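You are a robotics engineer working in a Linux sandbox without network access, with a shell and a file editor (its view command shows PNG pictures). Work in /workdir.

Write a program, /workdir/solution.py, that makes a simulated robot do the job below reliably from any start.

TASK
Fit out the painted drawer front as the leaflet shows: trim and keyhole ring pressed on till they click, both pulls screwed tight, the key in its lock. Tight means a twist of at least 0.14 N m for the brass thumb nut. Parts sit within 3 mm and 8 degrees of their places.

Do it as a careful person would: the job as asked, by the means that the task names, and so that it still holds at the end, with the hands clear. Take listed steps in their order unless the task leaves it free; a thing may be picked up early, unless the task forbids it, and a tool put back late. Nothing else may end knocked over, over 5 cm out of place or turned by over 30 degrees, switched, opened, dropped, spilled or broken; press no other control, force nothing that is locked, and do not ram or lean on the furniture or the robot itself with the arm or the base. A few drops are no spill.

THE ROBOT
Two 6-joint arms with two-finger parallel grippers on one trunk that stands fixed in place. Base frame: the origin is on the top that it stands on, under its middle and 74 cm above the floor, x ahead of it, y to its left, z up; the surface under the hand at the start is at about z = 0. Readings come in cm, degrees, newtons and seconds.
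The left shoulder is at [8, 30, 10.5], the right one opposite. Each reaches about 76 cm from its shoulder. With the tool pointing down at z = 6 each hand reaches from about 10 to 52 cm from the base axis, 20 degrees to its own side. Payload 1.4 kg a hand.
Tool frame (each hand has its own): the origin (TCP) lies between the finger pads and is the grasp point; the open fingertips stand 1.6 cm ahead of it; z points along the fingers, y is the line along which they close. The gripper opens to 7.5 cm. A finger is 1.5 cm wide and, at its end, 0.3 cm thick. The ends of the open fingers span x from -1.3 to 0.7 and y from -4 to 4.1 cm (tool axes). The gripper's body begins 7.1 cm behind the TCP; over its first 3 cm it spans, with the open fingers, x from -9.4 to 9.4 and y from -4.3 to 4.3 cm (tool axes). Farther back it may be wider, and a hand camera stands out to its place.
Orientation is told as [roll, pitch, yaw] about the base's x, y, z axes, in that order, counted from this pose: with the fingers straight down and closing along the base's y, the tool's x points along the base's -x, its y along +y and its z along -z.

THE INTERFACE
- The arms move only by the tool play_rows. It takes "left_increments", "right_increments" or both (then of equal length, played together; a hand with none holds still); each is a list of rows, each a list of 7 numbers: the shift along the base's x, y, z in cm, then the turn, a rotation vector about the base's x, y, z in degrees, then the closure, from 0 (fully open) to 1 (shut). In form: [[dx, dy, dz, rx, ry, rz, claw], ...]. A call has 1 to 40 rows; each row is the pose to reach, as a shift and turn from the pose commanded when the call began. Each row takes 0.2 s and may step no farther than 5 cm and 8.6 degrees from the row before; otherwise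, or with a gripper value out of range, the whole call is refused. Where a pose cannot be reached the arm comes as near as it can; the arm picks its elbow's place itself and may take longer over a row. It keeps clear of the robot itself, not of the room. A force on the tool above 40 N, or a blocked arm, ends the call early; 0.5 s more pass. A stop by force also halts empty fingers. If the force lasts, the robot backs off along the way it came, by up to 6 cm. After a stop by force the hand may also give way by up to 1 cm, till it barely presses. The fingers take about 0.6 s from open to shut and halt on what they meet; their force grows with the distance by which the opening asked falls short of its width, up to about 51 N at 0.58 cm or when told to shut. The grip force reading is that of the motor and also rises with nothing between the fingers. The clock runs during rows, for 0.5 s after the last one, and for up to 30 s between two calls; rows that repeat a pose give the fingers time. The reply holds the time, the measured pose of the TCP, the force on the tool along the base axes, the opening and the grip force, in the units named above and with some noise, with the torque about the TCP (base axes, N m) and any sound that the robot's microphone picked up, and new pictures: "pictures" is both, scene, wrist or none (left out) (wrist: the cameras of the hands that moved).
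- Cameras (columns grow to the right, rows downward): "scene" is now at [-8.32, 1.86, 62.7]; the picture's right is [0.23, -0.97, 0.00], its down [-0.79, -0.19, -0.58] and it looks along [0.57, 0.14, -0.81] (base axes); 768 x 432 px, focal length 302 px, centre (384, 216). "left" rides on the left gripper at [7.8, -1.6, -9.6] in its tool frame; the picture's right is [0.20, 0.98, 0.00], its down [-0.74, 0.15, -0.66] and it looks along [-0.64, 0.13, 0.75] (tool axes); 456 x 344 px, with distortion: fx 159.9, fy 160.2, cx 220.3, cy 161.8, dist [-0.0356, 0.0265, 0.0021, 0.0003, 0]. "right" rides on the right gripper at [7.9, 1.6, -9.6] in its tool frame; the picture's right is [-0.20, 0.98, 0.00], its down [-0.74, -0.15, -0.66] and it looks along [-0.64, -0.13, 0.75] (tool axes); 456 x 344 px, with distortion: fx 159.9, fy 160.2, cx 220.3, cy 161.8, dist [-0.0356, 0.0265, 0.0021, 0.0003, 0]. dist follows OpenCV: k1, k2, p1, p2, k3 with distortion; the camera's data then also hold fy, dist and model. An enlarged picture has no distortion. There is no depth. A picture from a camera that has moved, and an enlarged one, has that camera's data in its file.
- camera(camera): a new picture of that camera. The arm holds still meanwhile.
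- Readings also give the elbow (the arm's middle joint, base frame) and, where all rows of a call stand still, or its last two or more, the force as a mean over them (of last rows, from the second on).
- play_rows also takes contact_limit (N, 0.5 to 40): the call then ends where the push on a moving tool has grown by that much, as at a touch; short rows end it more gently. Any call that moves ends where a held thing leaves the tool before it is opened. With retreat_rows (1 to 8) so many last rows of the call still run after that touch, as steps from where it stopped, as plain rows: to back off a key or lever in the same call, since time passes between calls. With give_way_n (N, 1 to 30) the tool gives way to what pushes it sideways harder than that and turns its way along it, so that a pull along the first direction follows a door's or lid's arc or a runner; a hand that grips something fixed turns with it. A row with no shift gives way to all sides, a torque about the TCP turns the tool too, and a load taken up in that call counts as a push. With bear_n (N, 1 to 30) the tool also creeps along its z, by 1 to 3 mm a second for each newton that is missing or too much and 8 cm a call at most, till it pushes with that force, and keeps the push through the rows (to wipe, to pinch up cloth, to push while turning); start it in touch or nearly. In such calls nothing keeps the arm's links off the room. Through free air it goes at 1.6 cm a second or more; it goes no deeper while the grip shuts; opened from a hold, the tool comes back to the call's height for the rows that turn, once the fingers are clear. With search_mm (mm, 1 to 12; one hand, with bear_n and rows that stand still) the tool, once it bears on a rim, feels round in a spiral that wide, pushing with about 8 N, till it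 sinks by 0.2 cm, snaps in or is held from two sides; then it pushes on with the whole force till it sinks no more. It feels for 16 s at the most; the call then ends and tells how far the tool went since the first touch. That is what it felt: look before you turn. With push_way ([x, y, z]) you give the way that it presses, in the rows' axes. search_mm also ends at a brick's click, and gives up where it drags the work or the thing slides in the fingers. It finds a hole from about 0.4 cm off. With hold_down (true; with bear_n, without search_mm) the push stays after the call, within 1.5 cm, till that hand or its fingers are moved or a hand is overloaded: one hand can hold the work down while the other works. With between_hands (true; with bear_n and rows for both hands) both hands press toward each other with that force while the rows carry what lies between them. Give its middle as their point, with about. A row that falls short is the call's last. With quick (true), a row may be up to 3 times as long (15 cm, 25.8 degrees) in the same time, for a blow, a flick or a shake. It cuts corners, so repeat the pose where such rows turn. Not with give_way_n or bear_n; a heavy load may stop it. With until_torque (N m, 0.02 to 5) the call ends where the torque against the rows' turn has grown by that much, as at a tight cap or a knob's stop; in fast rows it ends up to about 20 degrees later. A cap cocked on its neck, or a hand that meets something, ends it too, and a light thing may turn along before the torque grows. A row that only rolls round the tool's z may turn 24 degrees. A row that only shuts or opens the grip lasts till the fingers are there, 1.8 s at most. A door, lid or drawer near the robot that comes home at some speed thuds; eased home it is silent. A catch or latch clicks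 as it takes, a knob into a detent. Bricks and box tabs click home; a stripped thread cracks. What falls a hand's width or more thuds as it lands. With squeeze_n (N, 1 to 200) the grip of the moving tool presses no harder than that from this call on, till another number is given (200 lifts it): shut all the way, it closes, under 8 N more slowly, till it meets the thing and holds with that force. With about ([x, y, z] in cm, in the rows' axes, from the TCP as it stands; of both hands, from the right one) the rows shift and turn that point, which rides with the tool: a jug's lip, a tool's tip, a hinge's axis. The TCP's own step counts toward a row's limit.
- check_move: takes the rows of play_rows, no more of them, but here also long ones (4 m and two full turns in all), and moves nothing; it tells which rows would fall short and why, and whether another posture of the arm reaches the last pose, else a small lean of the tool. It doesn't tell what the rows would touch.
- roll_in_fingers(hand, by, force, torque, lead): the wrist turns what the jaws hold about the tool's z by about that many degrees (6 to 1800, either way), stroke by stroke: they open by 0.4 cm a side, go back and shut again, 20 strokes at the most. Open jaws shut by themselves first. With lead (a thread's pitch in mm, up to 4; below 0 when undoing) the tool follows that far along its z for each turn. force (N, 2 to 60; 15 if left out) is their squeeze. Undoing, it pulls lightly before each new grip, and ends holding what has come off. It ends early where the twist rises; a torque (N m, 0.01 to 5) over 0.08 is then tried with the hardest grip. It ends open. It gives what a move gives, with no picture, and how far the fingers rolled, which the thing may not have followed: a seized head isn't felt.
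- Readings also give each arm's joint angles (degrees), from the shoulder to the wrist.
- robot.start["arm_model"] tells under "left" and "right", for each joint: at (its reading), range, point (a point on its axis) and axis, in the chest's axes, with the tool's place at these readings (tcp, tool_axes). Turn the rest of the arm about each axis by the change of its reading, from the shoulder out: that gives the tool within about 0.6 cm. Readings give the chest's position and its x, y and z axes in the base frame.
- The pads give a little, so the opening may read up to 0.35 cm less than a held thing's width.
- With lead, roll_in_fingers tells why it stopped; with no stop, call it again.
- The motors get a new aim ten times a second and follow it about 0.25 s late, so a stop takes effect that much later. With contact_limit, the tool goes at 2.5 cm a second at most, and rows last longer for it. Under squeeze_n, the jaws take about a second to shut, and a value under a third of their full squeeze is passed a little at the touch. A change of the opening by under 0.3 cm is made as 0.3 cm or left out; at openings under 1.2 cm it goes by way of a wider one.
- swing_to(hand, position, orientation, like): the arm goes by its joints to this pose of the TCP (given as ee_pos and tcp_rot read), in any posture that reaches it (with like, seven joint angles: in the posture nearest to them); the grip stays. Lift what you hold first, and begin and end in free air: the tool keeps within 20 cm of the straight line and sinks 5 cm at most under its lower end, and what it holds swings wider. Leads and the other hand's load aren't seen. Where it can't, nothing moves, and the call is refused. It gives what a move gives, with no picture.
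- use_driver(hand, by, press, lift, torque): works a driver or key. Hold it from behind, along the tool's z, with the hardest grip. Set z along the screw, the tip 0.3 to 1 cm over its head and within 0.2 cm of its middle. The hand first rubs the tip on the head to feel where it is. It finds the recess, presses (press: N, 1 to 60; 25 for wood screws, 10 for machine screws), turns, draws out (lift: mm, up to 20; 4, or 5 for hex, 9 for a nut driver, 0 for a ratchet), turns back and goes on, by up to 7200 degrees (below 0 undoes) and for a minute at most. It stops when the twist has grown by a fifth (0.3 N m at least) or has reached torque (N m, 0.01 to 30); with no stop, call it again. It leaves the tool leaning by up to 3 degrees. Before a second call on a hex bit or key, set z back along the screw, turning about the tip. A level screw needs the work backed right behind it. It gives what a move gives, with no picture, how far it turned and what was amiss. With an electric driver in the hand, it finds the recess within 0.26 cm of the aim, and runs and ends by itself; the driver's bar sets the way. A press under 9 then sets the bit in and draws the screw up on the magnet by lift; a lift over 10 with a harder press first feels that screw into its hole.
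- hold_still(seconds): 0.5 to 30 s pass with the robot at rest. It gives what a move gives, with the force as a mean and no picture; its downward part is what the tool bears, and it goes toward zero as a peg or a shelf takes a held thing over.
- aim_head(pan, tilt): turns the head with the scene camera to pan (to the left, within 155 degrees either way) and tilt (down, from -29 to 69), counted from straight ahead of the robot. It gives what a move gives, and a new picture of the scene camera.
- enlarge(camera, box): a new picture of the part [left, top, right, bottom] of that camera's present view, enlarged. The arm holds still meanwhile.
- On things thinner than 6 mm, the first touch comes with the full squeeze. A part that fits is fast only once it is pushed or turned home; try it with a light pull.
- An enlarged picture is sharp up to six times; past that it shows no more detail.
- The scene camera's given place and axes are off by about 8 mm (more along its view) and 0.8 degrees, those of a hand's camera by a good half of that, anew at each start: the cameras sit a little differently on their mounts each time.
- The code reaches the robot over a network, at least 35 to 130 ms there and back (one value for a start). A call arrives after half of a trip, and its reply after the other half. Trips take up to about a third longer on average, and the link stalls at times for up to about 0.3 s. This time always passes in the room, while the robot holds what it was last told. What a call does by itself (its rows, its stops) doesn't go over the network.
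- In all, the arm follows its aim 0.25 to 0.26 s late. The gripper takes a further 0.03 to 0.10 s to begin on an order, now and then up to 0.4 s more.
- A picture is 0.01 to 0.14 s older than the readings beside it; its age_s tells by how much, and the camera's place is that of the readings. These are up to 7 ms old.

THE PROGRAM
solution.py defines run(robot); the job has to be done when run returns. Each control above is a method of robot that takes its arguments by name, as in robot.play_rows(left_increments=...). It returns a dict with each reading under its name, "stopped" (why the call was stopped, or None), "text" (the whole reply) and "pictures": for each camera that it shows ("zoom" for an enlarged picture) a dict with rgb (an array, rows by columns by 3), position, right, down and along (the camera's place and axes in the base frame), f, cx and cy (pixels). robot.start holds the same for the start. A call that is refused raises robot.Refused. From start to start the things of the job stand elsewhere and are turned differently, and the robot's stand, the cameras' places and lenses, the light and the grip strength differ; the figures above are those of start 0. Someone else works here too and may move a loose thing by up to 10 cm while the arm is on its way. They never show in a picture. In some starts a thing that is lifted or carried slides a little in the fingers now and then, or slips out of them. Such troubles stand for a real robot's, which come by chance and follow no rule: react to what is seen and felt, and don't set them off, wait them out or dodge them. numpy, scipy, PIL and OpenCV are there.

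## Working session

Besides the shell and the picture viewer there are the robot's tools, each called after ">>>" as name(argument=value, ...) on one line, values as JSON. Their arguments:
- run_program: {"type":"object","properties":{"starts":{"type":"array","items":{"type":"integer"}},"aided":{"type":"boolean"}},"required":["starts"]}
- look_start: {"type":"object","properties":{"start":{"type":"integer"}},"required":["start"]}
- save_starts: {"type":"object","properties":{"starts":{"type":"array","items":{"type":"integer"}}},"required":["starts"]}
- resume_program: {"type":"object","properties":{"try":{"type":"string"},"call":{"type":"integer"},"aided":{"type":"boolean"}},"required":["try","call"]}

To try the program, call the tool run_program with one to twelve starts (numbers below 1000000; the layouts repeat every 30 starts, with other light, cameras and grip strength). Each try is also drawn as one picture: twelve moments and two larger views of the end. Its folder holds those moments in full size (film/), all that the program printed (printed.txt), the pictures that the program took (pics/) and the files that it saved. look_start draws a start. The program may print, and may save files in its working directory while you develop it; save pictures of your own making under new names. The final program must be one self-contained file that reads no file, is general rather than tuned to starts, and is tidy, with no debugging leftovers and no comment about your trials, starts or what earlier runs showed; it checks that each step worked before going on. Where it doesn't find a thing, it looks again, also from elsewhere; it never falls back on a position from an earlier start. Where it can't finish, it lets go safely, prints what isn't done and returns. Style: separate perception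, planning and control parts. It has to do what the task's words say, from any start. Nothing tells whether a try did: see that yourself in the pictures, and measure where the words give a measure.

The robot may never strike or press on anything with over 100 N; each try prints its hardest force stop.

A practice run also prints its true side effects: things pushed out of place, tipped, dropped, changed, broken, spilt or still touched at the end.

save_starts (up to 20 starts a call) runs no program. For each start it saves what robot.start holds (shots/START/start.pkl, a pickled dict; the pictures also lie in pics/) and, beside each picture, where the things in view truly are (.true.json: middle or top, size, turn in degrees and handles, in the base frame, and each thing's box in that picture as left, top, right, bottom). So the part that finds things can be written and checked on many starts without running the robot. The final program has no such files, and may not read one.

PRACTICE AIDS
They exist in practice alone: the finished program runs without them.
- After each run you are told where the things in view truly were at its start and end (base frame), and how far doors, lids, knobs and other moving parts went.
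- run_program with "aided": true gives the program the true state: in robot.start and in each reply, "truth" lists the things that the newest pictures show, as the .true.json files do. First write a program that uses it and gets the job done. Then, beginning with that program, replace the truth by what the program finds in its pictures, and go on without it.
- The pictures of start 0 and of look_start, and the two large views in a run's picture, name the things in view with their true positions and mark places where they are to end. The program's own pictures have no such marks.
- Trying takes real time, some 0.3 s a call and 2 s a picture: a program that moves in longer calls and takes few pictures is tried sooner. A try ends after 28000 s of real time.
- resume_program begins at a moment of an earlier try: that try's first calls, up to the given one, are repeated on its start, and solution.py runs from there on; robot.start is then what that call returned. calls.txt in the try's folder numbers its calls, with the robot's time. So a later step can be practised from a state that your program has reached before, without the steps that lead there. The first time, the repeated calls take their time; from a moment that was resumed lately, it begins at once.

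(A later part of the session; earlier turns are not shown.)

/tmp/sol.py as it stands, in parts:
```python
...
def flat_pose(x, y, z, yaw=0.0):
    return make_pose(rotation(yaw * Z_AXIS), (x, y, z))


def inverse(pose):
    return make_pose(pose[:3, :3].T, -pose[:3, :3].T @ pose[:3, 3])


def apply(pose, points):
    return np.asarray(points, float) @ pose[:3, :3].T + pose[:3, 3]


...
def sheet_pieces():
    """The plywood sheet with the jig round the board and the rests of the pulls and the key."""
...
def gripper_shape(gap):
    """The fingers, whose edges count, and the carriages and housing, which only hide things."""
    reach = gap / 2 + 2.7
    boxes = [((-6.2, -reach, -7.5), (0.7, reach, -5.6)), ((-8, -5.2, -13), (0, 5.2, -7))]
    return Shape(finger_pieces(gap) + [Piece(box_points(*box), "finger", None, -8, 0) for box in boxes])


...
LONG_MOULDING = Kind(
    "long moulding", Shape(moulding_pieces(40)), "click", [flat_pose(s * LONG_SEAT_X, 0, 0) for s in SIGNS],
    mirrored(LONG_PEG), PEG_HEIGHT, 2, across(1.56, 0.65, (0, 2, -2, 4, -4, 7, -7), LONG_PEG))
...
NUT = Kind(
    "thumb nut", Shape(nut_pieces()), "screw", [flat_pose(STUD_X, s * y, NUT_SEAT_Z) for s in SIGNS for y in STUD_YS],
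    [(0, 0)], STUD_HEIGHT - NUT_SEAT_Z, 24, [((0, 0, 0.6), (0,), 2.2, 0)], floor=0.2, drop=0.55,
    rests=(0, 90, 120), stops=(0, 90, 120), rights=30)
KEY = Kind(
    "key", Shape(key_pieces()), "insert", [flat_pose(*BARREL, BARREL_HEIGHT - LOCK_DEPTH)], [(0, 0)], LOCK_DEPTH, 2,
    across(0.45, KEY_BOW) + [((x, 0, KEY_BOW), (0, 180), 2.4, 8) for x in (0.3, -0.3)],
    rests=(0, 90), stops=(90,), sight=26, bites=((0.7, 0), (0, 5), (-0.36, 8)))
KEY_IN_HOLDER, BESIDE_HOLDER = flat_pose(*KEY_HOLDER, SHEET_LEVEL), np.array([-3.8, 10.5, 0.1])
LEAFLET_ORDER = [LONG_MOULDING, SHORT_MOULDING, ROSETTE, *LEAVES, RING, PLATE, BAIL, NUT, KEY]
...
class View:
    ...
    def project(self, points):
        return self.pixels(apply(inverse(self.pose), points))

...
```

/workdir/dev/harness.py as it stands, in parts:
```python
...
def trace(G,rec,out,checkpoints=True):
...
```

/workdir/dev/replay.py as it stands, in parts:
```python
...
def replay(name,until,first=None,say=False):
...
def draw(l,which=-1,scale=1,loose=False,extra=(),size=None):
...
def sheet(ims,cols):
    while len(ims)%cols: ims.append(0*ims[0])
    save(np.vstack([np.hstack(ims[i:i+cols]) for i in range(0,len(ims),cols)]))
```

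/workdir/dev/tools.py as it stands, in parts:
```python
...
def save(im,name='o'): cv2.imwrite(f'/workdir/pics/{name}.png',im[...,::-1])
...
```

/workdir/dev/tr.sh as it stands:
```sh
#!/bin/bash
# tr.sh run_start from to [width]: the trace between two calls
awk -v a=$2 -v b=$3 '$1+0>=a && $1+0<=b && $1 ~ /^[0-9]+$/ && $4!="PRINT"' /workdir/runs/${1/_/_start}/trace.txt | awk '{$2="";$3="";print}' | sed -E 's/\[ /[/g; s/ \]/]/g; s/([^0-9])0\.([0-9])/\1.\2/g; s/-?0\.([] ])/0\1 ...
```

View /workdir/pics/o.png

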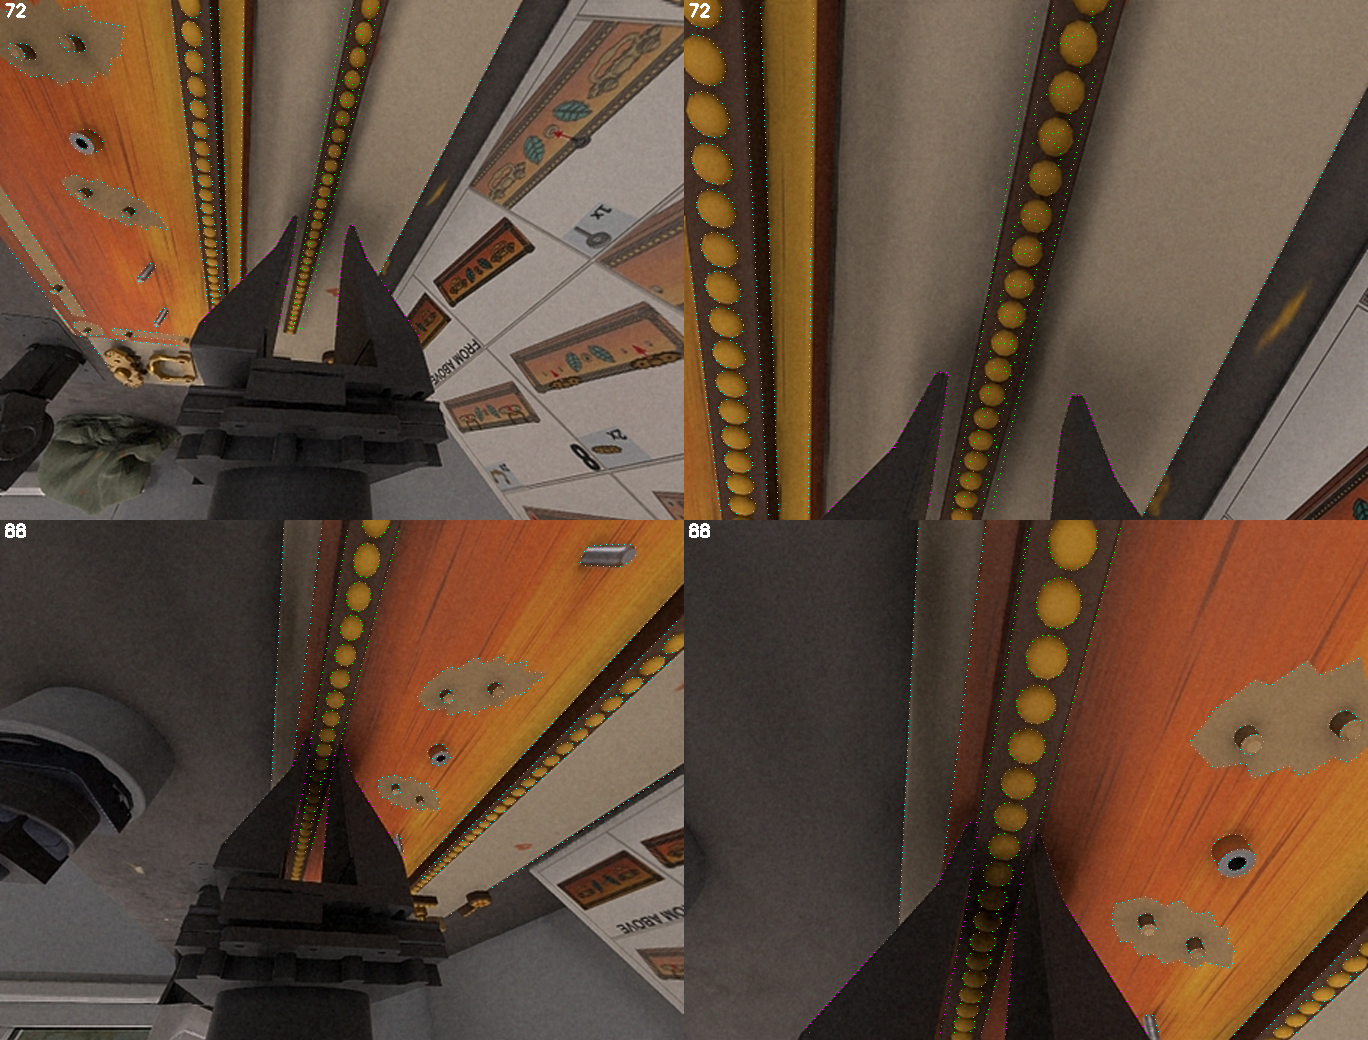

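```bash
cd /workdir; cat dev/sub.py; dev/tr.sh 025_11 1540 1680 170 | grep -v "^[0-9]* look\|^[0-9]* travel" | head -50; grep -n -A3 "survey:" runs/025_start11/trace.txt | grep "long moulding" | tail -12 | cut -c1-140
```

```text
def sub(path,a,b,n=1):
    if not path.startswith(('src','dev','/')):
        import glob; path=glob.glob(f'/workdir/src/{path}*.py')[0]
    s=open(path).read(); assert s.count(a)>=1,(path,a)
    if n==1: assert s.count(a)==1,(path,a,s.count(a))
    open(path,'w').write(s.replace(a,b))
1541 watch loc[.02 -.01 .01 -.04 -.01 -.04] m.88 dH [-.01 -.01 .01 .04 .07 -.01] m.73/.74/.00 err [-.07 .11 .89 .07 .1 .14]
1544 watch loc[.03 .03 -.02 .01 -.01 .08] m.88 dH [0 .01 -.01 .08 -.04 .04] m.69/.75/.00 err [-.14 .2 1.1 .12 -.01 -.09]
1547 watch loc[0 .01 -.02 0 .02 .02] m.89 dH [0 -.01 -.01 -.11 .06 -.02] m.76/.77/.00 err [-.02 -.01 1.06 -.09 -.01 -.15]
1548 HEARD None 5 (left hand): the held thing left the tool; the commanded pose is now the measured one
1548 SETBACK 5 (left hand): the held thing left the tool; the commanded pose is now the measured one
1548 BACK OFF left F[-.2 -.7 1.1] M[.03 .05 .04] gap.0 g40.8 s[0 0 0]
1549 set_gap 1.00 [-7.11 .08 3.29] y-90 l0 F[-.3 -.1 -.6] M[-.03 .01 0] gap1.0 g.1 s[.04 .02 -.02]
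1550 search_near [-7.07 .1 0]
1556 survey:
1562 overview m.84 [1254 873]
1562 survey:
1564 calibrate right [7.28 1.37 -8.85] m.91
1566 kept_from False right [-15.64 -9.9 -.43] y75 l0
1566 plan long moulding [-12.32 -.9 -3.24] y-180 t12 q.43 right cost .0 take [-12.17 -7.9 -.43] y75 l0 -> STOP [-15.79 -2.9 -3.24] y-180 t12 [-15.64 -9.9 -.43] y75 l0 1.7
1569 measure loc[.32 .1 -.66 -.05 -1.29 .1] m.82 -> long moulding [-12.27 -.61 -3.27] y-173 t22 q.31 d [.05 .29 -.03 19.82 -1.44 3.4]
1569 SETBACK the long moulding isn't where it was seen
1569 BACK OFF right F[-.9 -2. -1.4] M[.02 -.02 -.05] gap1.35 g.2 s[-.03 .03 0]
1570 set_gap 2.35 [-11.79 -8.02 3.91] y74 l2 F[-.2 -.2 .1] M[0 -.02 0] gap2.35 g.0 s[-.04 -.13 -.02]
1571 search_near [-11.79 -8.17 0]
1577 survey:
1577 search_near [-13. -12. -2.]
1583 survey:
1583 search_near [0 -12. -2.]
1589 survey:
1589 search_near [-13. 12. -2.]
1595 survey:
1595 search_near [0 12. -2.]
1602 survey:
1602 search_near [-12. -36. -2.]
1608 survey:
1608 search_near [21. -12. -2.]
1614 survey:
1614 search_near [15. -28. -2.]
1621 survey:
1621 search_near [2. -42. -2.]
1627 survey:
1627 search_near [21. 12. -2.]
1634 survey:
1634 search_near [17. -41. -2.]
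1641 survey:
1641 search_near [-12. 36. -2.]
1648 survey:
1648 search_near [15. 28. -2.]
1654 survey:
1654 search_near [2. 42. -2.]
1660 survey:
1660 search_near [17. 41. -2.]
1666 survey:
1672 overview m.83 [1254 873]
1672 survey:
8-       long moulding [14.67  0.02 -2.03] y-180 t1 q0.96 
9-       long moulding [19.46  0.02 -2.01] y-180 t1 q0.96 
97-       long moulding [13.61 -1.13 -1.98] y180 t0 q0.91 
908-       long moulding [-12.33  -0.9   -3.39] y-179 t12 q0.43 
1081-1872   1688  3146 PRINT Stopped, as no long moulding is to be found. Not fitted: 1 x long moulding, 2 x short moulding, 4 x rosette, 1 
```

```bash
cd /workdir/dev; cat > t.py <<'E'
from replay import *
import pickle
S=[]
_s=sol.survey
def survey(bench,view,robot,doubted=()):
    b=pickle.dumps(None)
    S.append(dict(n=CUR['r'].n,view=view,robot=robot,parts=list(bench.parts),leaflet=bench.leaflet)); return _s(bench,view,robot,doubted)
sol.survey=survey
j,L=replay('025_11',1672,75)
def enc(parts): return [(LEAFLET_ORDER.index(p.kind),p.pose,p.quality,p.evidence,None if p.seat is None else [i for i,s in enumerate(p.kind.seats) if s is p.seat][0]) for p in parts]
out=[dict(n=s['n'],view=(s['view'].rgb,s['view'].focal,s['view'].centre,s['view'].pose),robot=s['robot'],parts=enc(s['parts']),leaflet=s['leaflet']) for s in S if s['n'] in(1556,1562,1577,1583,1595,1672)]
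l=L[1569]; out.append(dict(n=1569,view=[(v.rgb,v.focal,v.centre,v.pose) for v in l['views']][-1],robot=[(gripper_shape(l['gap']),l['tool'])],parts=out[1]['parts'],leaflet=out[1]['leaflet']))
pickle.dump(out,open('../pics/fallen.pkl','wb'))
print([s['n'] for s in S])
h=[s for s in S if s['n']==1562][0]['view']
a=cv2.resize(h.rgb[473:],(1368,400))
p=lambda l:[(k.shape,T) for k,T,s in l['parts'] if k is LONG_MOULDING and not s]
b=np.hstack([draw(l,1,1.5,extra=p(l),size=(684,520)),cv2.resize([s for s in S if s['n']==1577][0]['view'].rgb,(684,520))])
save(np.vstack([a,b]))
E
time python3 t.py
```

```text
[96, 1556, 1562, 1577, 1583, 1589, 1595, 1602, 1608, 1614, 1621, 1627, 1634, 1641, 1648, 1654, 1660, 1666, 1672]
real	2m16.093s
user	2m13.703s
sys	0m2.521s
```

View /workdir/pics/o.png

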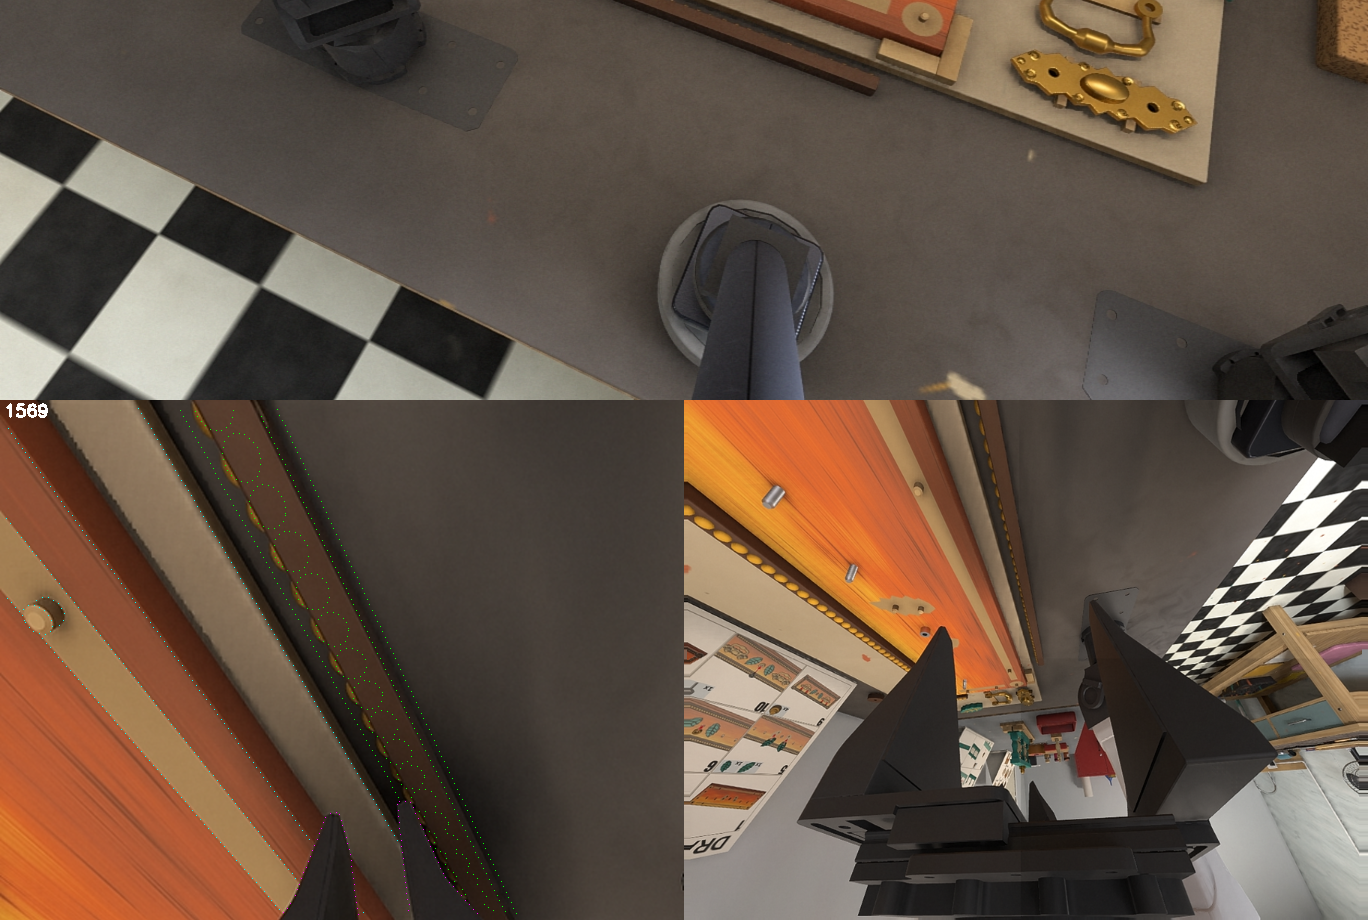

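```bash
cd /workdir; for d in runs/02[0135]_start*; do awk -v d=${d#runs/} '/=====/{k=$5" "$6; n++} /SETBACK.*(left the tool|has left the fingers)/{s=s" | "$1" "k} END{if(n>1)print d, "parts", n, s}' $d/trace.txt; done | sed 's/ cpu//g'; dev/tr.sh 025_12 88 150 190 | grep -v "^[0-9]* look"
```

```text
020_start0 parts 20  | 949 thumb nut | 2184 thumb nut
020_start1 parts 20  | 833 thumb nut | 1251 thumb nut
020_start11 parts 20  | 294 rosette | 461 rosette | 1183 rosette | 1539 rosette
020_start12 parts 20  | 402 short moulding | 1004 thumb nut | 1051 thumb nut | 1445 thumb nut
020_start14 parts 20 
020_start16 parts 20 
020_start17 parts 20  | 399 left leaf | 580 back plate | 1281 key
020_start2 parts 20  | 1112 bail | 1487 bail | 1772 thumb nut | 1946 thumb nut | 1963 thumb nut
020_start4 parts 20 
020_start5 parts 20 
021_start0 parts 4 
021_start1 parts 6  | 83 back plate
021_start11 parts 4 
021_start12 parts 4 
021_start16 parts 7 
021_start17 parts 4 
021_start4 parts 2 
021_start5 parts 4 
023_start0 parts 2 
023_start10 parts 2 
023_start12 parts 4 
023_start15 parts 3 
023_start2 parts 2 
023_start3 parts 2 
023_start4 parts 2 
023_start5 parts 2 
025_start0 parts 20 
025_start11 parts 2  | 88 long moulding | 1548 long moulding
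025_start12 parts 4  | 103 short moulding
025_start15 parts 20 
025_start16 parts 20 
025_start17 parts 20  | 778 thumb nut | 1030 thumb nut
025_start18 parts 20 
025_start2 parts 2  | 2857 long moulding
025_start5 parts 20 
025_start6 parts 20 
90 measure loc[-.02 .08 .04 -.14 0 .2] m.86 -> short moulding [10.82 28.99 -2.02] y-90 t1 q.93 d [.01 -.04 -.06 -2.97 -.11 -.04]
92 descend True miss [-.13 .07 -.09] F[-3. -.5 -.1] M[.01 -.05 .03] gap2.92 g.1 s[0 0 0]
93 set_gap .00 [10.77 29.03 -.33] y0 l1 F[1.1 -.2 .6] M[0 .04 -.01] gap1.52 g50.8 s[-.14 .06 -.08]
96 watch loc[.09 -.05 -.03 -.09 -.19 .06] m.87 dH [-.01 0 .01 -.2 -.15 -.05] m.94/.00/.00
97 travel left [.03 22.27 4.71] y-0 l0 miss [.13 .13 .35] 2s
99 watch loc[-.01 .04 -.02 -.4 .06 .13] m.88 dH [.01 .01 -.01 .1 -.07 -.01] m.92/.00/.00 err [.05 .15 2.97 -.53 0 -.33]
102 watch loc[.02 .03 .01 -.11 -.04 .06] m.88 dH [0 0 .01 .13 .04 -.09] m.94/.00/.00 err [.07 .05 1.46 .06 -.73 -.04]
103 HEARD None 5 (left hand): the held thing left the tool; the commanded pose is now the measured one
103 SETBACK 5 (left hand): the held thing left the tool; the commanded pose is now the measured one
103 BACK OFF left F[-.2 -.1 -.8] M[.01 .02 0] gap.0 g36.8 s[0 0 0]
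104 set_gap 1.00 [.03 22.04 3.25] y1 l0 F[.3 -.2 1.] M[-.01 0 -.02] gap1.0 g.1 s[-.01 -.02 .01]
105 search_near [.02 22.03 0]
106 travel left [-1.99 22.13 12.13] y0 l11 miss [.12 .11 .3] 1s
111 survey:
111 plan short moulding [-.03 22.1 .25] y-90 t1 q.73 left cost 1.2 take [-.06 22.07 1.95] y0 l1 -> seat [0 22.1 0] y-90 t0 [-.05 22.1 1.7] y-0 l0 .1s
112 travel left [-.37 21.93 7.07] y0 l2 miss [-.35 -.13 .14] 3s
114 measure loc[-.03 -.01 -.01 .01 -.06 -.01] m.88 -> short moulding [.06 22.14 .07] y-89 t2 q.92 d [.09 .04 -.17 .68 -.88 .06]
114 plan short moulding [.06 22.14 .07] y-89 t2 q.92 left cost .8 take [0 22.08 1.77] y1 l2 -> seat [0 22.1 0] y-90 t0 [-.05 22.1 1.7] y-0 l0 .0s
114 TAKE OVER
116 measure loc[0 0 -.01 -.01 -.02 0] m.88 -> short moulding [.04 22.09 .1] y-89 t0 q.90 d [-.01 -.04 .03 -2.17 .09 -.01]
116 PRESS AGAIN
121 HEARD snap
121 press 34 clicked True [.03 -.05 -.7] F[2. -.8 18.3] M[.04 .06 -.01] gap.85 g.8 s[-.02 .05 -1.87]
125 measure loc[.06 .04 -.03 -.21 -.04 .15] m.88 -> short moulding [-.02 22.12 .02] y-90 t2 q.81 d [-.06 .03 -.08 2.1 .69 -.01]
125 ===== short moulding cpu 16 rss 216
126 travel left [-4.01 47.76 17.65] y47 l26 miss [-.07 .07 .11] 4s
127 travel right [1.52 -14.69 8.91] y20 l10 miss [-.02 -.14 .05] 4s
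128 calibrate right [8. 1.74 -8.5] m.94
130 kept_from True right [-12.82 -32.35 -1.69] y-93 l0
131 kept_from True right [-12.75 -31.04 -1.28] y-93 l8
132 kept_from True right [-12.75 -31.04 -1.28] y-93 l8
133 kept_from False right [-11.64 -26.79 -.66] y-45 l20
133 plan short moulding [-12.16 -29.43 -3.38] y177 t0 q.71 right cost 67.8 take [-11.64 -26.79 -.66] y-45 l20 -> STOP [-15.78 -15.91 -3.38] y177 t0 [-15.27 -13.27 -.66] y-45 l20 4.4s
134 travel right [-11.43 -26.6 4.17] y-45 l19 miss [.21 .21 -.19] 7s
136 measure loc[.33 .35 -.37 .35 -1.1 .08] m.85 -> short moulding [-12.16 -29.42 -3.5] y177 t1 q.96 d [0 .01 -.12 -.69 1.43 -.09]
137 kept_from True right [-12.78 -32.32 -1.59] y-93 l1
138 kept_from True right [-12.78 -32.32 -1.59] y-93 l1
139 kept_from True right [-12.78 -32.32 -1.59] y-93 l1
140 kept_from True right [-11.97 -25.93 -.57] y90 l20
140 SETBACK the short moulding can't be taken where it lies
140 BACK OFF right F[.4 -1.3 -.3] M[.01 -.08 .04] gap1.45 g.1 s[.07 .06 .02]
141 set_gap 2.45 [-11.06 -26.26 3.84] y-45 l19 F[1.1 -.4 .4] M[-.01 -.02 .01] gap2.45 g.0 s[-.04 .01 -.04]
142 search_near [-11.16 -26.31 0]
143 travel right [-3.94 -50.86 17.23] y-44 l23 miss [.05 .21 .11] 3s
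144 travel left [-10.96 -20.25 10.62] y-90 l30 miss [.18 .05 .34] 8s
149 survey:
150 travel left [-3.85 47.64 17.33] y47 l26 miss [.07 -.05 -.23] 11s
```

```bash
cd /workdir; grep -E "plan|kept|DRAG|SETBACK|=====" runs/023_start12/trace.txt | awk '{$2="";$3="";print}' | sed -E 's/\[ /[/g; s/ \]/]/g; s/  +/ /g' | cut -c1-190 | head -24; echo; for s in 0 15 17; do grep -E "plan short|kept|DRAG|SETBACK" runs/025_start$s/trace.txt | awk '{$2="";$3="";print}' | sed -E 's/\[ /[/g; s/ \]/]/g; s/  +/ /g' | cut -c1-190 | sed -n 3,9p; echo; done; cat src/p50*.py | sed -n 1,92p
```

```text
9 ===== short moulding cpu 9 rss 217
12 plan short moulding [10.9 29.07 -1.99] y-90 t1 q0.71 left cost 2.0 take [10.85 29.05 -0.29] y0 l1 -> seat [0. 22.1 0.] y-90 t0 [-0.05 22.1 1.7] y-0 l0 0.7s
15 plan short moulding [10.81 29.01 -1.96] y-90 t1 q0.98 left cost 0.5 take [10.75 29.04 -0.26] y0 l1 -> seat [0. 22.1 0.] y-90 t0 [-0.05 22.1 1.7] y-0 l0 0.1s
40 ===== short moulding cpu 11 rss 217
45 kept_from True right [-12.82 -32.35 -1.69] y-93 l0
46 kept_from True right [-12.75 -31.04 -1.28] y-93 l8
47 kept_from True right [-12.75 -31.04 -1.28] y-93 l8
49 kept_from False left [-11.63 -25.81 -0.76] y-120 l30
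49 plan short moulding [-12.16 -29.43 -3.38] y177 t0 q0.71 left cost 61.9 take [-11.63 -25.81 -0.76] y-120 l30 -> STOP [-15.78 -15.91 -3.38] y177 t0 [-15.26 -12.29 -0.76] y-120 l30 4.6s
56 kept_from True right [-12.84 -31.1 -1.57] y-93 l7
57 kept_from True right [-12.84 -31.1 -1.57] y-93 l7
58 kept_from True right [-12.84 -31.1 -1.57] y-93 l7
59 kept_from False left [-11.74 -25.93 -0.68] y-120 l30
59 plan short moulding [-12.26 -29.56 -3.34] y177 t1 q0.83 left cost 64.3 take [-11.74 -25.93 -0.68] y-120 l30 -> STOP [-15.88 -16.04 -3.34] y177 t1 [-15.36 -12.41 -0.68] y-120 l30 3.7s
71 DRAGGED [-15.24 -13.13 1.17] y-120 l30
72 kept_from True right [-15.9 -15.93 -1.59] y87 l8
73 kept_from True right [-15.89 -15.8 -1.56] y87 l16
74 kept_from False left [-15.81 -14.34 -1.59] y-93 l8
74 plan short moulding [-15.88 -16.04 -3.34] y177 t1 q0.83 left cost 10.7 take [-15.81 -14.34 -1.59] y-93 l8 -> STOP [-5. -1. 0.1] y180 t0 [-5. 0.69 1.87] y-90 l8 0.8s
81 SETBACK the short moulding isn't where it was seen
91 kept_from True right [-12.85 -32.11 -1.69] y-95 l0
92 kept_from True right [-12.85 -32.11 -1.69] y-95 l0
93 kept_from True right [-12.85 -32.11 -1.69] y-95 l0
94 kept_from False left [-11.48 -25.6 -0.78] y-120 l30

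75 kept_from False left [-15.22 -18.88 -1.57] y-81 l37
75 plan short moulding [-14.57 -22.49 -3.36] y-170 t1 q0.71 left cost 27.2 take [-15.22 -18.88 -1.57] y-81 l37 -> STOP [14. -2. -1.9] y180 t0 [14. 1.68 -0.12] y-90 l38 3.2s
80 kept_from True right [-14.33 -22.65 -1.6] y100 l8
81 kept_from True right [-14.35 -22.51 -1.57] y100 l15
82 kept_from False left [-14.92 -19.11 -1.6] y-80 l38
82 plan short moulding [-14.33 -22.75 -3.35] y-171 t1 q0.91 left cost 25.0 take [-14.92 -19.11 -1.6] y-80 l38 -> STOP [14. -2. -1.9] y180 t0 [14. 1.68 -0.12] y-90 l38 2.0s
102 plan short moulding [14. -2. -2.] y180 t0 q1.00 right cost 3.7 take [14. -2.19 -0.23] y90 l8 -> seat [0. -22.1 0.] y90 t0 [-0.19 -22.1 1.77] y0 l8 0.1s

137 kept_from False right [-14.51 -16.66 -1.65] y88 l1
137 plan short moulding [-14.49 -16.59 -3.35] y178 t1 q0.71 right cost 2.6 take [-14.51 -16.66 -1.65] y88 l1 -> seat [0. -22.1 0.] y90 t0 [-0.05 -22.1 1.7] y0 l0 0.6s
141 kept_from False right [-14.35 -16.63 -1.67] y87 l1
141 plan short moulding [-14.32 -16.58 -3.37] y177 t1 q0.89 right cost 0.5 take [-14.35 -16.63 -1.67] y87 l1 -> seat [0. -22.1 0.] y90 t0 [-0.05 -22.1 1.7] y0 l0 0.0s
289 kept_from False left [-7.5 21.7 1.82] y45 l30
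293 kept_from False left [-7.42 21.78 1.83] y45 l22
297 kept_from False left [-7.42 21.78 1.83] y45 l22

112 plan short moulding [10.75 28.89 -1.86] y-90 t0 q0.89 left cost 2.2 take [10.71 28.89 -0.16] y-0 l0 -> seat [0. 22.1 0.] y-90 t0 [-0.05 22.1 1.7] y-0 l0 0.1s
115 plan short moulding [10.8 28.99 -1.96] y-90 t1 q0.96 left cost 0.6 take [10.75 29.03 -0.27] y-0 l1 -> seat [0. 22.1 0.] y-90 t0 [-0.05 22.1 1.7] y-0 l0 0.1s
142 kept_from False left [-16.73 -30.11 -1.68] y4 l0
142 plan short moulding [-16.69 -30.1 -3.38] y-86 t0 q0.71 left cost 2.3 take [-16.73 -30.11 -1.68] y4 l0 -> seat [0. -22.1 0.] y-90 t0 [-0.05 -22.1 1.7] y-0 l0 0.1s
146 kept_from False left [-16.67 -30.05 -1.62] y4 l1
146 plan short moulding [-16.62 -30.09 -3.32] y-86 t1 q0.90 left cost 0.7 take [-16.67 -30.05 -1.62] y4 l1 -> seat [0. -22.1 0.] y-90 t0 [-0.05 -22.1 1.7] y-0 l0 0.1s
583 kept_from False right [-17.02 -24.04 -1.77] y60 l0



# ======================================================================================
# Planning: the arms' kinematics
# ======================================================================================

JOINTS = [0, 1, 3, 4, 5, 6]
JOINT_MARGIN = np.array([5, 5, 8, 3, 5, 4])
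PARKED = np.array([-45.0, -10, 95, 70, 90, 0])
LIMB_RADIUS = 4.5


def signed_angle(axis, source, target):
    """The turn about the axis that takes the source direction nearest to the target; rows broadcast."""
    sine = (np.cross(source, target) * axis).sum(axis=-1)
    cosine = (source * target).sum(axis=-1) - (source * axis).sum(axis=-1) * (target * axis).sum(axis=-1)
    return np.degrees(np.arctan2(sine, cosine))


def turned(vectors, axis, angle):
    """The vectors turned about the axis; rows broadcast."""
    angle = np.radians(np.asarray(angle))[..., None]
    along = axis * (vectors * axis).sum(axis=-1, keepdims=True)
    return along + (vectors - along) * np.cos(angle) + np.cross(axis, vectors) * np.sin(angle)


class Linkage:
    """One arm's six joints in the kit frame: a swivel, three parallel hinges, a wrist yaw and a roll."""

    def __init__(self, model, chest):
        self.rest = np.array(model["at"])[JOINTS]
        self.limits = np.array(model["range"])[JOINTS]
        self.points = apply(chest, np.array(model["point"])[JOINTS])
        self.axes = np.array([unit(axis) for axis in np.array(model["axis"])[JOINTS]]) @ chest[:3, :3].T
        self.tool = chest @ make_pose(Rotation.from_matrix(np.transpose(model["tool_axes"])).as_matrix(), model["tcp"])
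        self.wrist = self.points[4] + self.axes[4] * ((self.points[5] - self.points[4]) @ self.axes[4])

    def chain(self, angles):
        """The tool's pose, and a point on and the direction of each joint's axis."""
        link, points, axes = np.eye(4), [], []
        for point, axis, change in zip(self.points, self.axes, angles - self.rest):
            points.append(apply(link, point))
            axes.append(link[:3, :3] @ axis)
            turn = rotation(axis * change)
            link = link @ make_pose(turn, point - turn @ point)
        return link @ self.tool, np.array(points), np.array(axes)

    def pose(self, angles):
        return self.chain(angles)[0]

    def solve(self, poses):
        """The elbow-up joint angles for each pose; not a number where the arm is too short."""
        change = np.asarray(poses) @ inverse(self.tool)
        swivel, hinge, yaw, roll = self.axes[[0, 1, 4, 5]]
        foot, shoulder, elbow, cuff = self.points[:4]
        wrist = change[..., :3, :3] @ self.wrist + change[..., :3, 3] - foot
        first = signed_angle(swivel, np.cross(hinge, Z_AXIS), wrist)
        wrist, roll_now, yaw_now = (turned(v, swivel, -first) for v in (wrist, change[..., :3, :3] @ roll,
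                                                                        change[..., :3, :3] @ yaw))
        pitch = signed_angle(hinge, np.cross(hinge, roll), np.cross(hinge, roll_now))
        span = wrist + foot - turned(self.wrist - cuff, hinge, pitch) - shoulder
        upper, lower = elbow - shoulder, cuff - elbow
        lengths = np.linalg.norm([upper, lower], axis=1)
        cosine = ((span ** 2).sum(axis=-1) - lengths @ lengths) / (2 * lengths.prod())
        third = np.degrees(np.arccos(np.where(np.abs(cosine) < 1, cosine, np.nan))) - signed_angle(hinge, upper, lower)
        second = signed_angle(hinge, upper + turned(lower, hinge, third), span)
        yaw_axis = turned(yaw, hinge, pitch)
        fifth = signed_angle(yaw_axis, turned(roll, hinge, pitch), roll_now)
        sixth = signed_angle(roll_now, yaw_axis, yaw_now)
        angles = self.rest + np.stack([first, second, third, pitch - second - third, fifth, sixth], axis=-1)
        middle = self.limits.mean(axis=1)
        return (angles - middle + 180) % 360 - 180 + middle

    def slack(self, angles):
        """How many degrees the angles keep from the nearest limit; below zero where they can't be taken."""
        room = np.minimum(angles - self.limits[:, 0], self.limits[:, 1] - angles) - JOINT_MARGIN
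        return np.nan_to_num(room, nan=-180).min(axis=-1)

    def limbs(self, angles):
        """The arm from its foot to its camera, as a list of (start, end, radius)."""
        tool, points, _ = self.chain(angles)
        nodes = [points[0] - 7 * Z_AXIS, points[0] + 7 * Z_AXIS, *points[2:4], *apply(tool, [(-4.4, 0, -11), (6, 0, -9.5)])]
        return [(start, end, LIMB_RADIUS) for start, end in zip(nodes, nodes[1:])]

    def upper_arms(self, angles):
        """The shoulder and the elbow at each set of angles."""
        foot, shoulder, elbow = self.points[:3]
        change = angles - self.rest
        elbow = shoulder + turned(elbow - shoulder, self.axes[1], change[..., 1])
        return [foot + turned(point - foot, self.axes[0], change[..., 0]) for point in (shoulder, elbow)]
```

```bash
cd /workdir; dev/tr.sh 025_6 1040 1066 180 | head -24;  grep -n "===== key" runs/025_start6/trace.txt; dev/tr.sh 025_6 1165 1190 180 | head -14; grep "measure.*key" runs/025_start*/trace.txt | awk '{print $1,$2,$(NF-9),$(NF-8),$(NF-7),$(NF-6)}' | head -0; for s in 0 5 6 15 16 17 18; do echo -n "$s: "; grep "measure.*key" runs/025_start$s/trace.txt | grep -o " y[-0-9]* t[0-9]* q[0-9.]*" | tr -d '\n'; echo; done
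```

```text
1040 travel left [12.21 24.53 5.11] y66 l1 miss [.19 -.14 .6] 7s
1042 measure loc[-.03 -.06 .03 -.08 .18 .03] m.84 -> thumb nut [11.92 24.78 -2.] y53 t1 q.77 d [-.07 -.01 .1 .08 -.04 2.3]
1042 plan thumb nut [11.92 24.78 -2.] y53 t1 q.77 left cost .2 take [11.9 24.72 -.35] y68 l1 -> seat [1.6 16.7 1.1] y15 t0 [1.55 16.69 2.75] y15 l0 .1s
1045 measure loc[.02 -.07 0 -.03 .07 -.11] m.84 -> thumb nut [11.93 24.75 -2.] y73 t0 q.76 d [.01 -.03 .01 -.26 -.03 4.25]
1047 wriggle [-.02 0 0 .1 -.34 .3] F[-.5 -.6 3.3] M[.02 .08 -.01] gap3.72 g.1 s[.09 .04 -.96]
1047 descend False miss [-.1 -.04 .87] F[-.5 -.6 3.3] M[.02 .08 -.01] gap3.72 g.1 s[.09 .04 -.86]
1047 SETBACK the fingers have missed the thumb nut
1047 BACK OFF left F[-.5 -.6 3.3] M[.02 .08 -.01] gap3.72 g.1 s[.09 .04 -.86]
1049 set_gap 4.72 [11.84 24.52 .58] y73 l1 F[.5 -.2 .8] M[.04 .02 -.03] gap4.71 g.1 s[-.18 .03 .03]
1050 search_near [11.82 24.66 0]
1051 travel left [8.3 22.75 11.63] y30 l20 miss [.15 .15 .31] 3s
1052 look loc[-.02 .1 -.01 -.08 .01 .3] m.79
1056 survey:
1056 plan thumb nut [11.99 24.83 -2.11] y-175 t1 q.76 left cost 4.8 take [11.97 24.76 -.46] y65 l1 -> seat [1.6 16.7 1.1] y15 t0 [1.55 16.69 2.75] y15 l0 .1s
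1057 travel left [12.03 24.83 4.73] y64 l2 miss [-.17 .04 .26] 3s
1059 measure loc[.04 -.1 .06 .03 .02 -.09] m.83 -> thumb nut [11.93 24.78 -1.99] y-173 t1 q.77 d [-.06 -.05 .12 .24 -.04 1.36]
1059 plan thumb nut [11.93 24.78 -1.99] y-173 t1 q.77 left cost .2 take [11.91 24.71 -.34] y67 l1 -> seat [1.6 16.7 1.1] y15 t0 [1.55 16.69 2.75] y15 l0 .1s
1062 measure loc[-.05 0 0 -.06 .1 .06] m.84 -> thumb nut [11.92 24.77 -1.99] y66 t1 q.77 d [-.02 -.01 0 -.21 .18 -.05]
1064 wriggle [-.02 .01 .02 -.05 -.41 -.01] F[-1.3 -1. 4.3] M[.06 .05 -.01] gap3.59 g.2 s[.02 .16 -.96]
1064 descend False miss [-.03 -.15 .87] F[-1.3 -1. 4.3] M[.06 .05 -.01] gap3.59 g.2 s[.02 .15 -.86]
1064 SETBACK the fingers have missed the thumb nut
1064 BACK OFF left F[-1.3 -1. 4.3] M[.06 .05 -.01] gap3.59 g.2 s[.02 .15 -.86]
1066 set_gap 4.59 [12.23 24.56 .62] y66 l1 F[-.1 -.6 .2] M[-.04 -.01 0] gap4.6 g.0 s[-.24 -.04 .16]
303: 458    406   762 ===== keyhole ring cpu 43 rss 216
785:1165   1269  2255 ===== key cpu 150 rss 216
1165 height -.051 m.74 loc[.11 .15 .04 .33 -.13 .19] m.65/.65
1165 ===== key cpu 150 rss 216
1166 travel left [-4.08 27.62 17.56] y43 l26 miss [.02 -.05 -.05] 9s
1166 plan key [20.3 -38.5 -2.] y0 t0 q1.00 right cost 9.6 take [20.3 -38.75 2.85] y90 l38 -> seat [.4 0 -1.2] y0 t0 [.4 -.25 3.65] y90 l38 1.6s
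1167 travel right [20.52 -38.81 7.99] y90 l38 miss [.15 -.25 .02] 5s
1169 measure loc[-.05 -.15 .07 -.68 -.31 -.28] m.79 -> key [20.26 -38.5 -2.] y-6 t0 q.30 d [-.04 0 0 -.01 -.12 -6.15]
1169 survey:
1173 survey:
1173 SETBACK the key isn't where it was seen
1173 BACK OFF right F[-1.3 0 -.5] M[-.03 .01 -.02] gap1.87 g.0 s[.08 -.06 -.04]
1174 set_gap 2.87 [20.41 -38.94 7.86] y90 l37 F[.1 .1 .6] M[.04 .03 -.01] gap2.86 g.1 s[.06 -.02 .21]
1175 search_near [20.38 -38.9 0]
1176 travel right [16.54 -40.89 11.07] y30 l19 miss [-.21 .07 -.09] 3s
1177 look loc[-.08 -.06 .04 .09 .1 .1] m.88
0:  y-130 t0 q0.88 y80 t0 q0.87 y-77 t1 q0.94 y0 t0 q0.68 y0 t0 q0.82 y1 t3 q0.95
5:  y-134 t0 q0.92 y45 t0 q0.92 y-77 t1 q0.92 y-0 t0 q0.66 y-0 t0 q0.67 y-180 t1 q0.66
6:  y50 t0 q0.91 y-86 t0 q0.90 y-90 t1 q0.96 y-89 t1 q0.91 y-6 t0 q0.30 y-6 t0 q0.25 y-1 t91 q0.00 y-10 t0 q0.34 y-7 t0 q0.24
15:  y-148 t1 q0.82 y46 t1 q0.85 y-75 t1 q0.90 y-3 t0 q0.50 y0 t0 q0.74 y0 t3 q0.97
16:  y-145 t0 q0.94 y50 t0 q0.91 y-60 t0 q0.92 y-1 t0 q0.63 y-1 t0 q0.64 y1 t1 q0.87
17:  y62 t0 q0.93 y63 t1 q0.82 y153 t0 q0.86 y-90 t1 q0.84 y-1 t0 q0.66 y-2 t0 q0.54 y-1 t3 q0.86
18:  y41 t1 q0.88 y68 t1 q0.87 y-75 t1 q0.88 y-1 t0 q0.66 y-1 t0 q0.65 y-180 t2 q0.73
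```

```bash
cd /workdir/dev; cat > t.py <<'E'
from replay import *
n=[int(l.split()[0]) for l in open('/workdir/runs/025_start6/trace.txt') if '===== key' in l][0]
j,L=replay('025_6',n+12,n)
print(list(L))
l=L[list(L)[0]]
ex=[(KEY.shape,KEY_IN_HOLDER@flat_pose(0,0,0,-88))]
sheet([draw(l,0,1.5,extra=ex),draw(l,1,1.5,extra=ex),cv2.resize(l['views'][1].rgb,None,fx=1.5,fy=1.5,interpolation=cv2.INTER_CUBIC)],3)
E
python3 t.py
```

```text
[461, 464, 470]
```

View /workdir/pics/o.png

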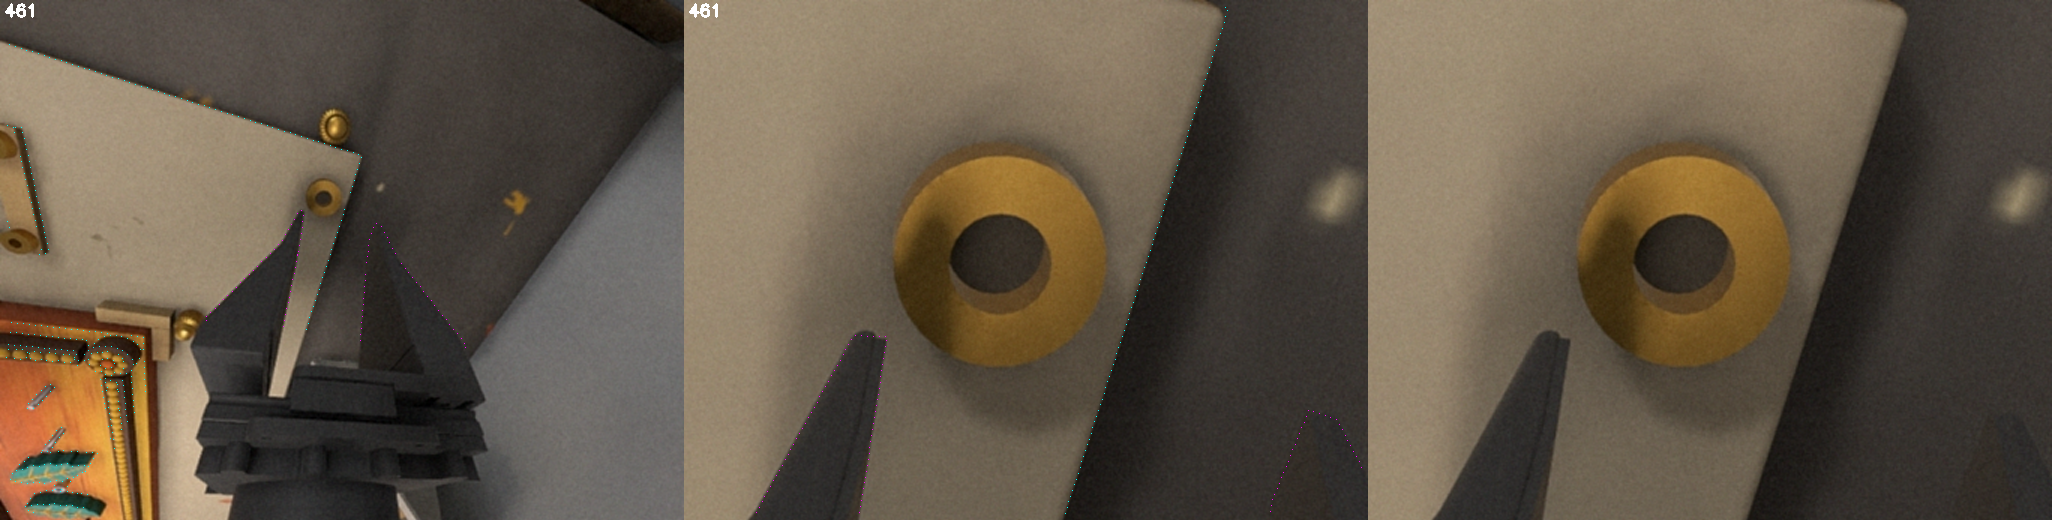

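```bash
cd /workdir/dev; cat > t.py <<'E'
from replay import *
j,L=replay('025_6',1172,1165)
l=L[1169]
ex=[(KEY.shape,KEY_IN_HOLDER)]
A=[draw(l,1,1.4,extra=ex),cv2.resize(l['views'][1].rgb,None,fx=1.4,fy=1.4,interpolation=cv2.INTER_CUBIC)]
j,L=replay('025_6',1066,1040)
l=L[1045]; p=lambda l:[(k.shape,T) for k,T,s in l['parts'] if k is NUT and not s]
sheet(A+[draw(l,0,1.4,extra=p(l)),draw(l,1,1.4,extra=p(l))],2)
E
python3 t.py
```

```text
(no output)
```

View /workdir/pics/o.png

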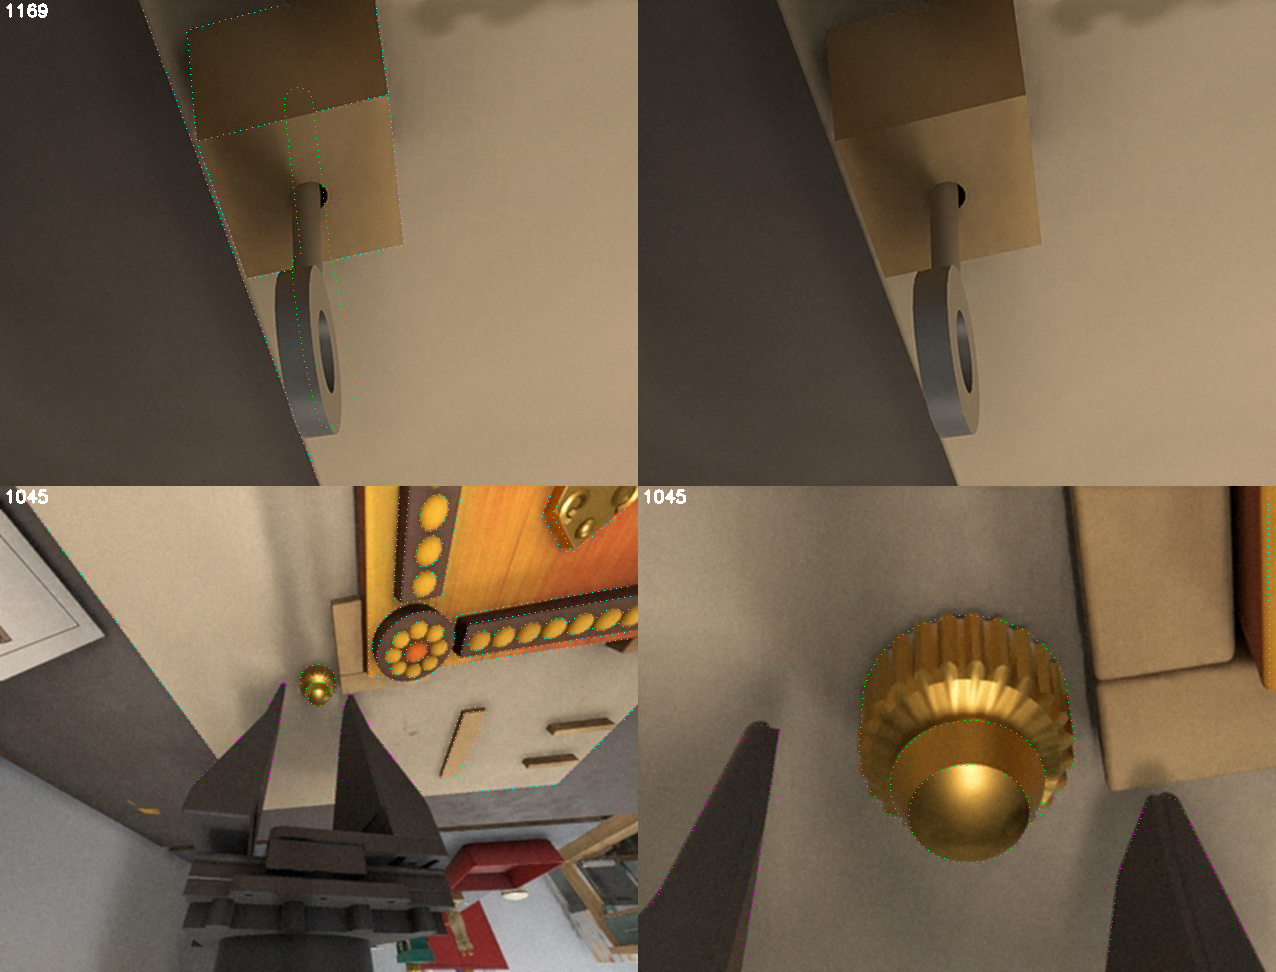

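```bash
cd /workdir/dev; cat > t.py <<'E'
from replay import *
ims=[]
def blocks(l,w,k=1.4):
    v=l['views'][w]; im=cv2.resize(v.rgb,None,fx=k,fy=k,interpolation=cv2.INTER_CUBIC)
    for p in sheet_pieces():
        if p.material=='block':
            q=apply(inverse(v.pose),p.points)
            if q[:,2].min()>1: cv2.polylines(im,[np.round((v.project(p.points)*k-.5)*16).astype('i4')],True,(0,255,0),1,cv2.LINE_AA,4)
    return im
j,L=replay('025_6',1066,1040)
ims+=[blocks(L[1045],0),blocks(L[1045],1)]
ns=[int(l.split()[0]) for l in open('/workdir/runs/025_start6/trace.txt') if '===== rosette' in l]
for n in ns:
    j,L=replay('025_6',n+18,n); ls=[l for l in L.values() if l['held'] and l['tool'][2,3]>2 and abs(l['tool'][0,3])<9 and abs(l['tool'][1,3])<24]
    if ls: ims.append(blocks(ls[0],1))
sheet(ims,3)
E
python3 t.py
```

```text
(no output)
```

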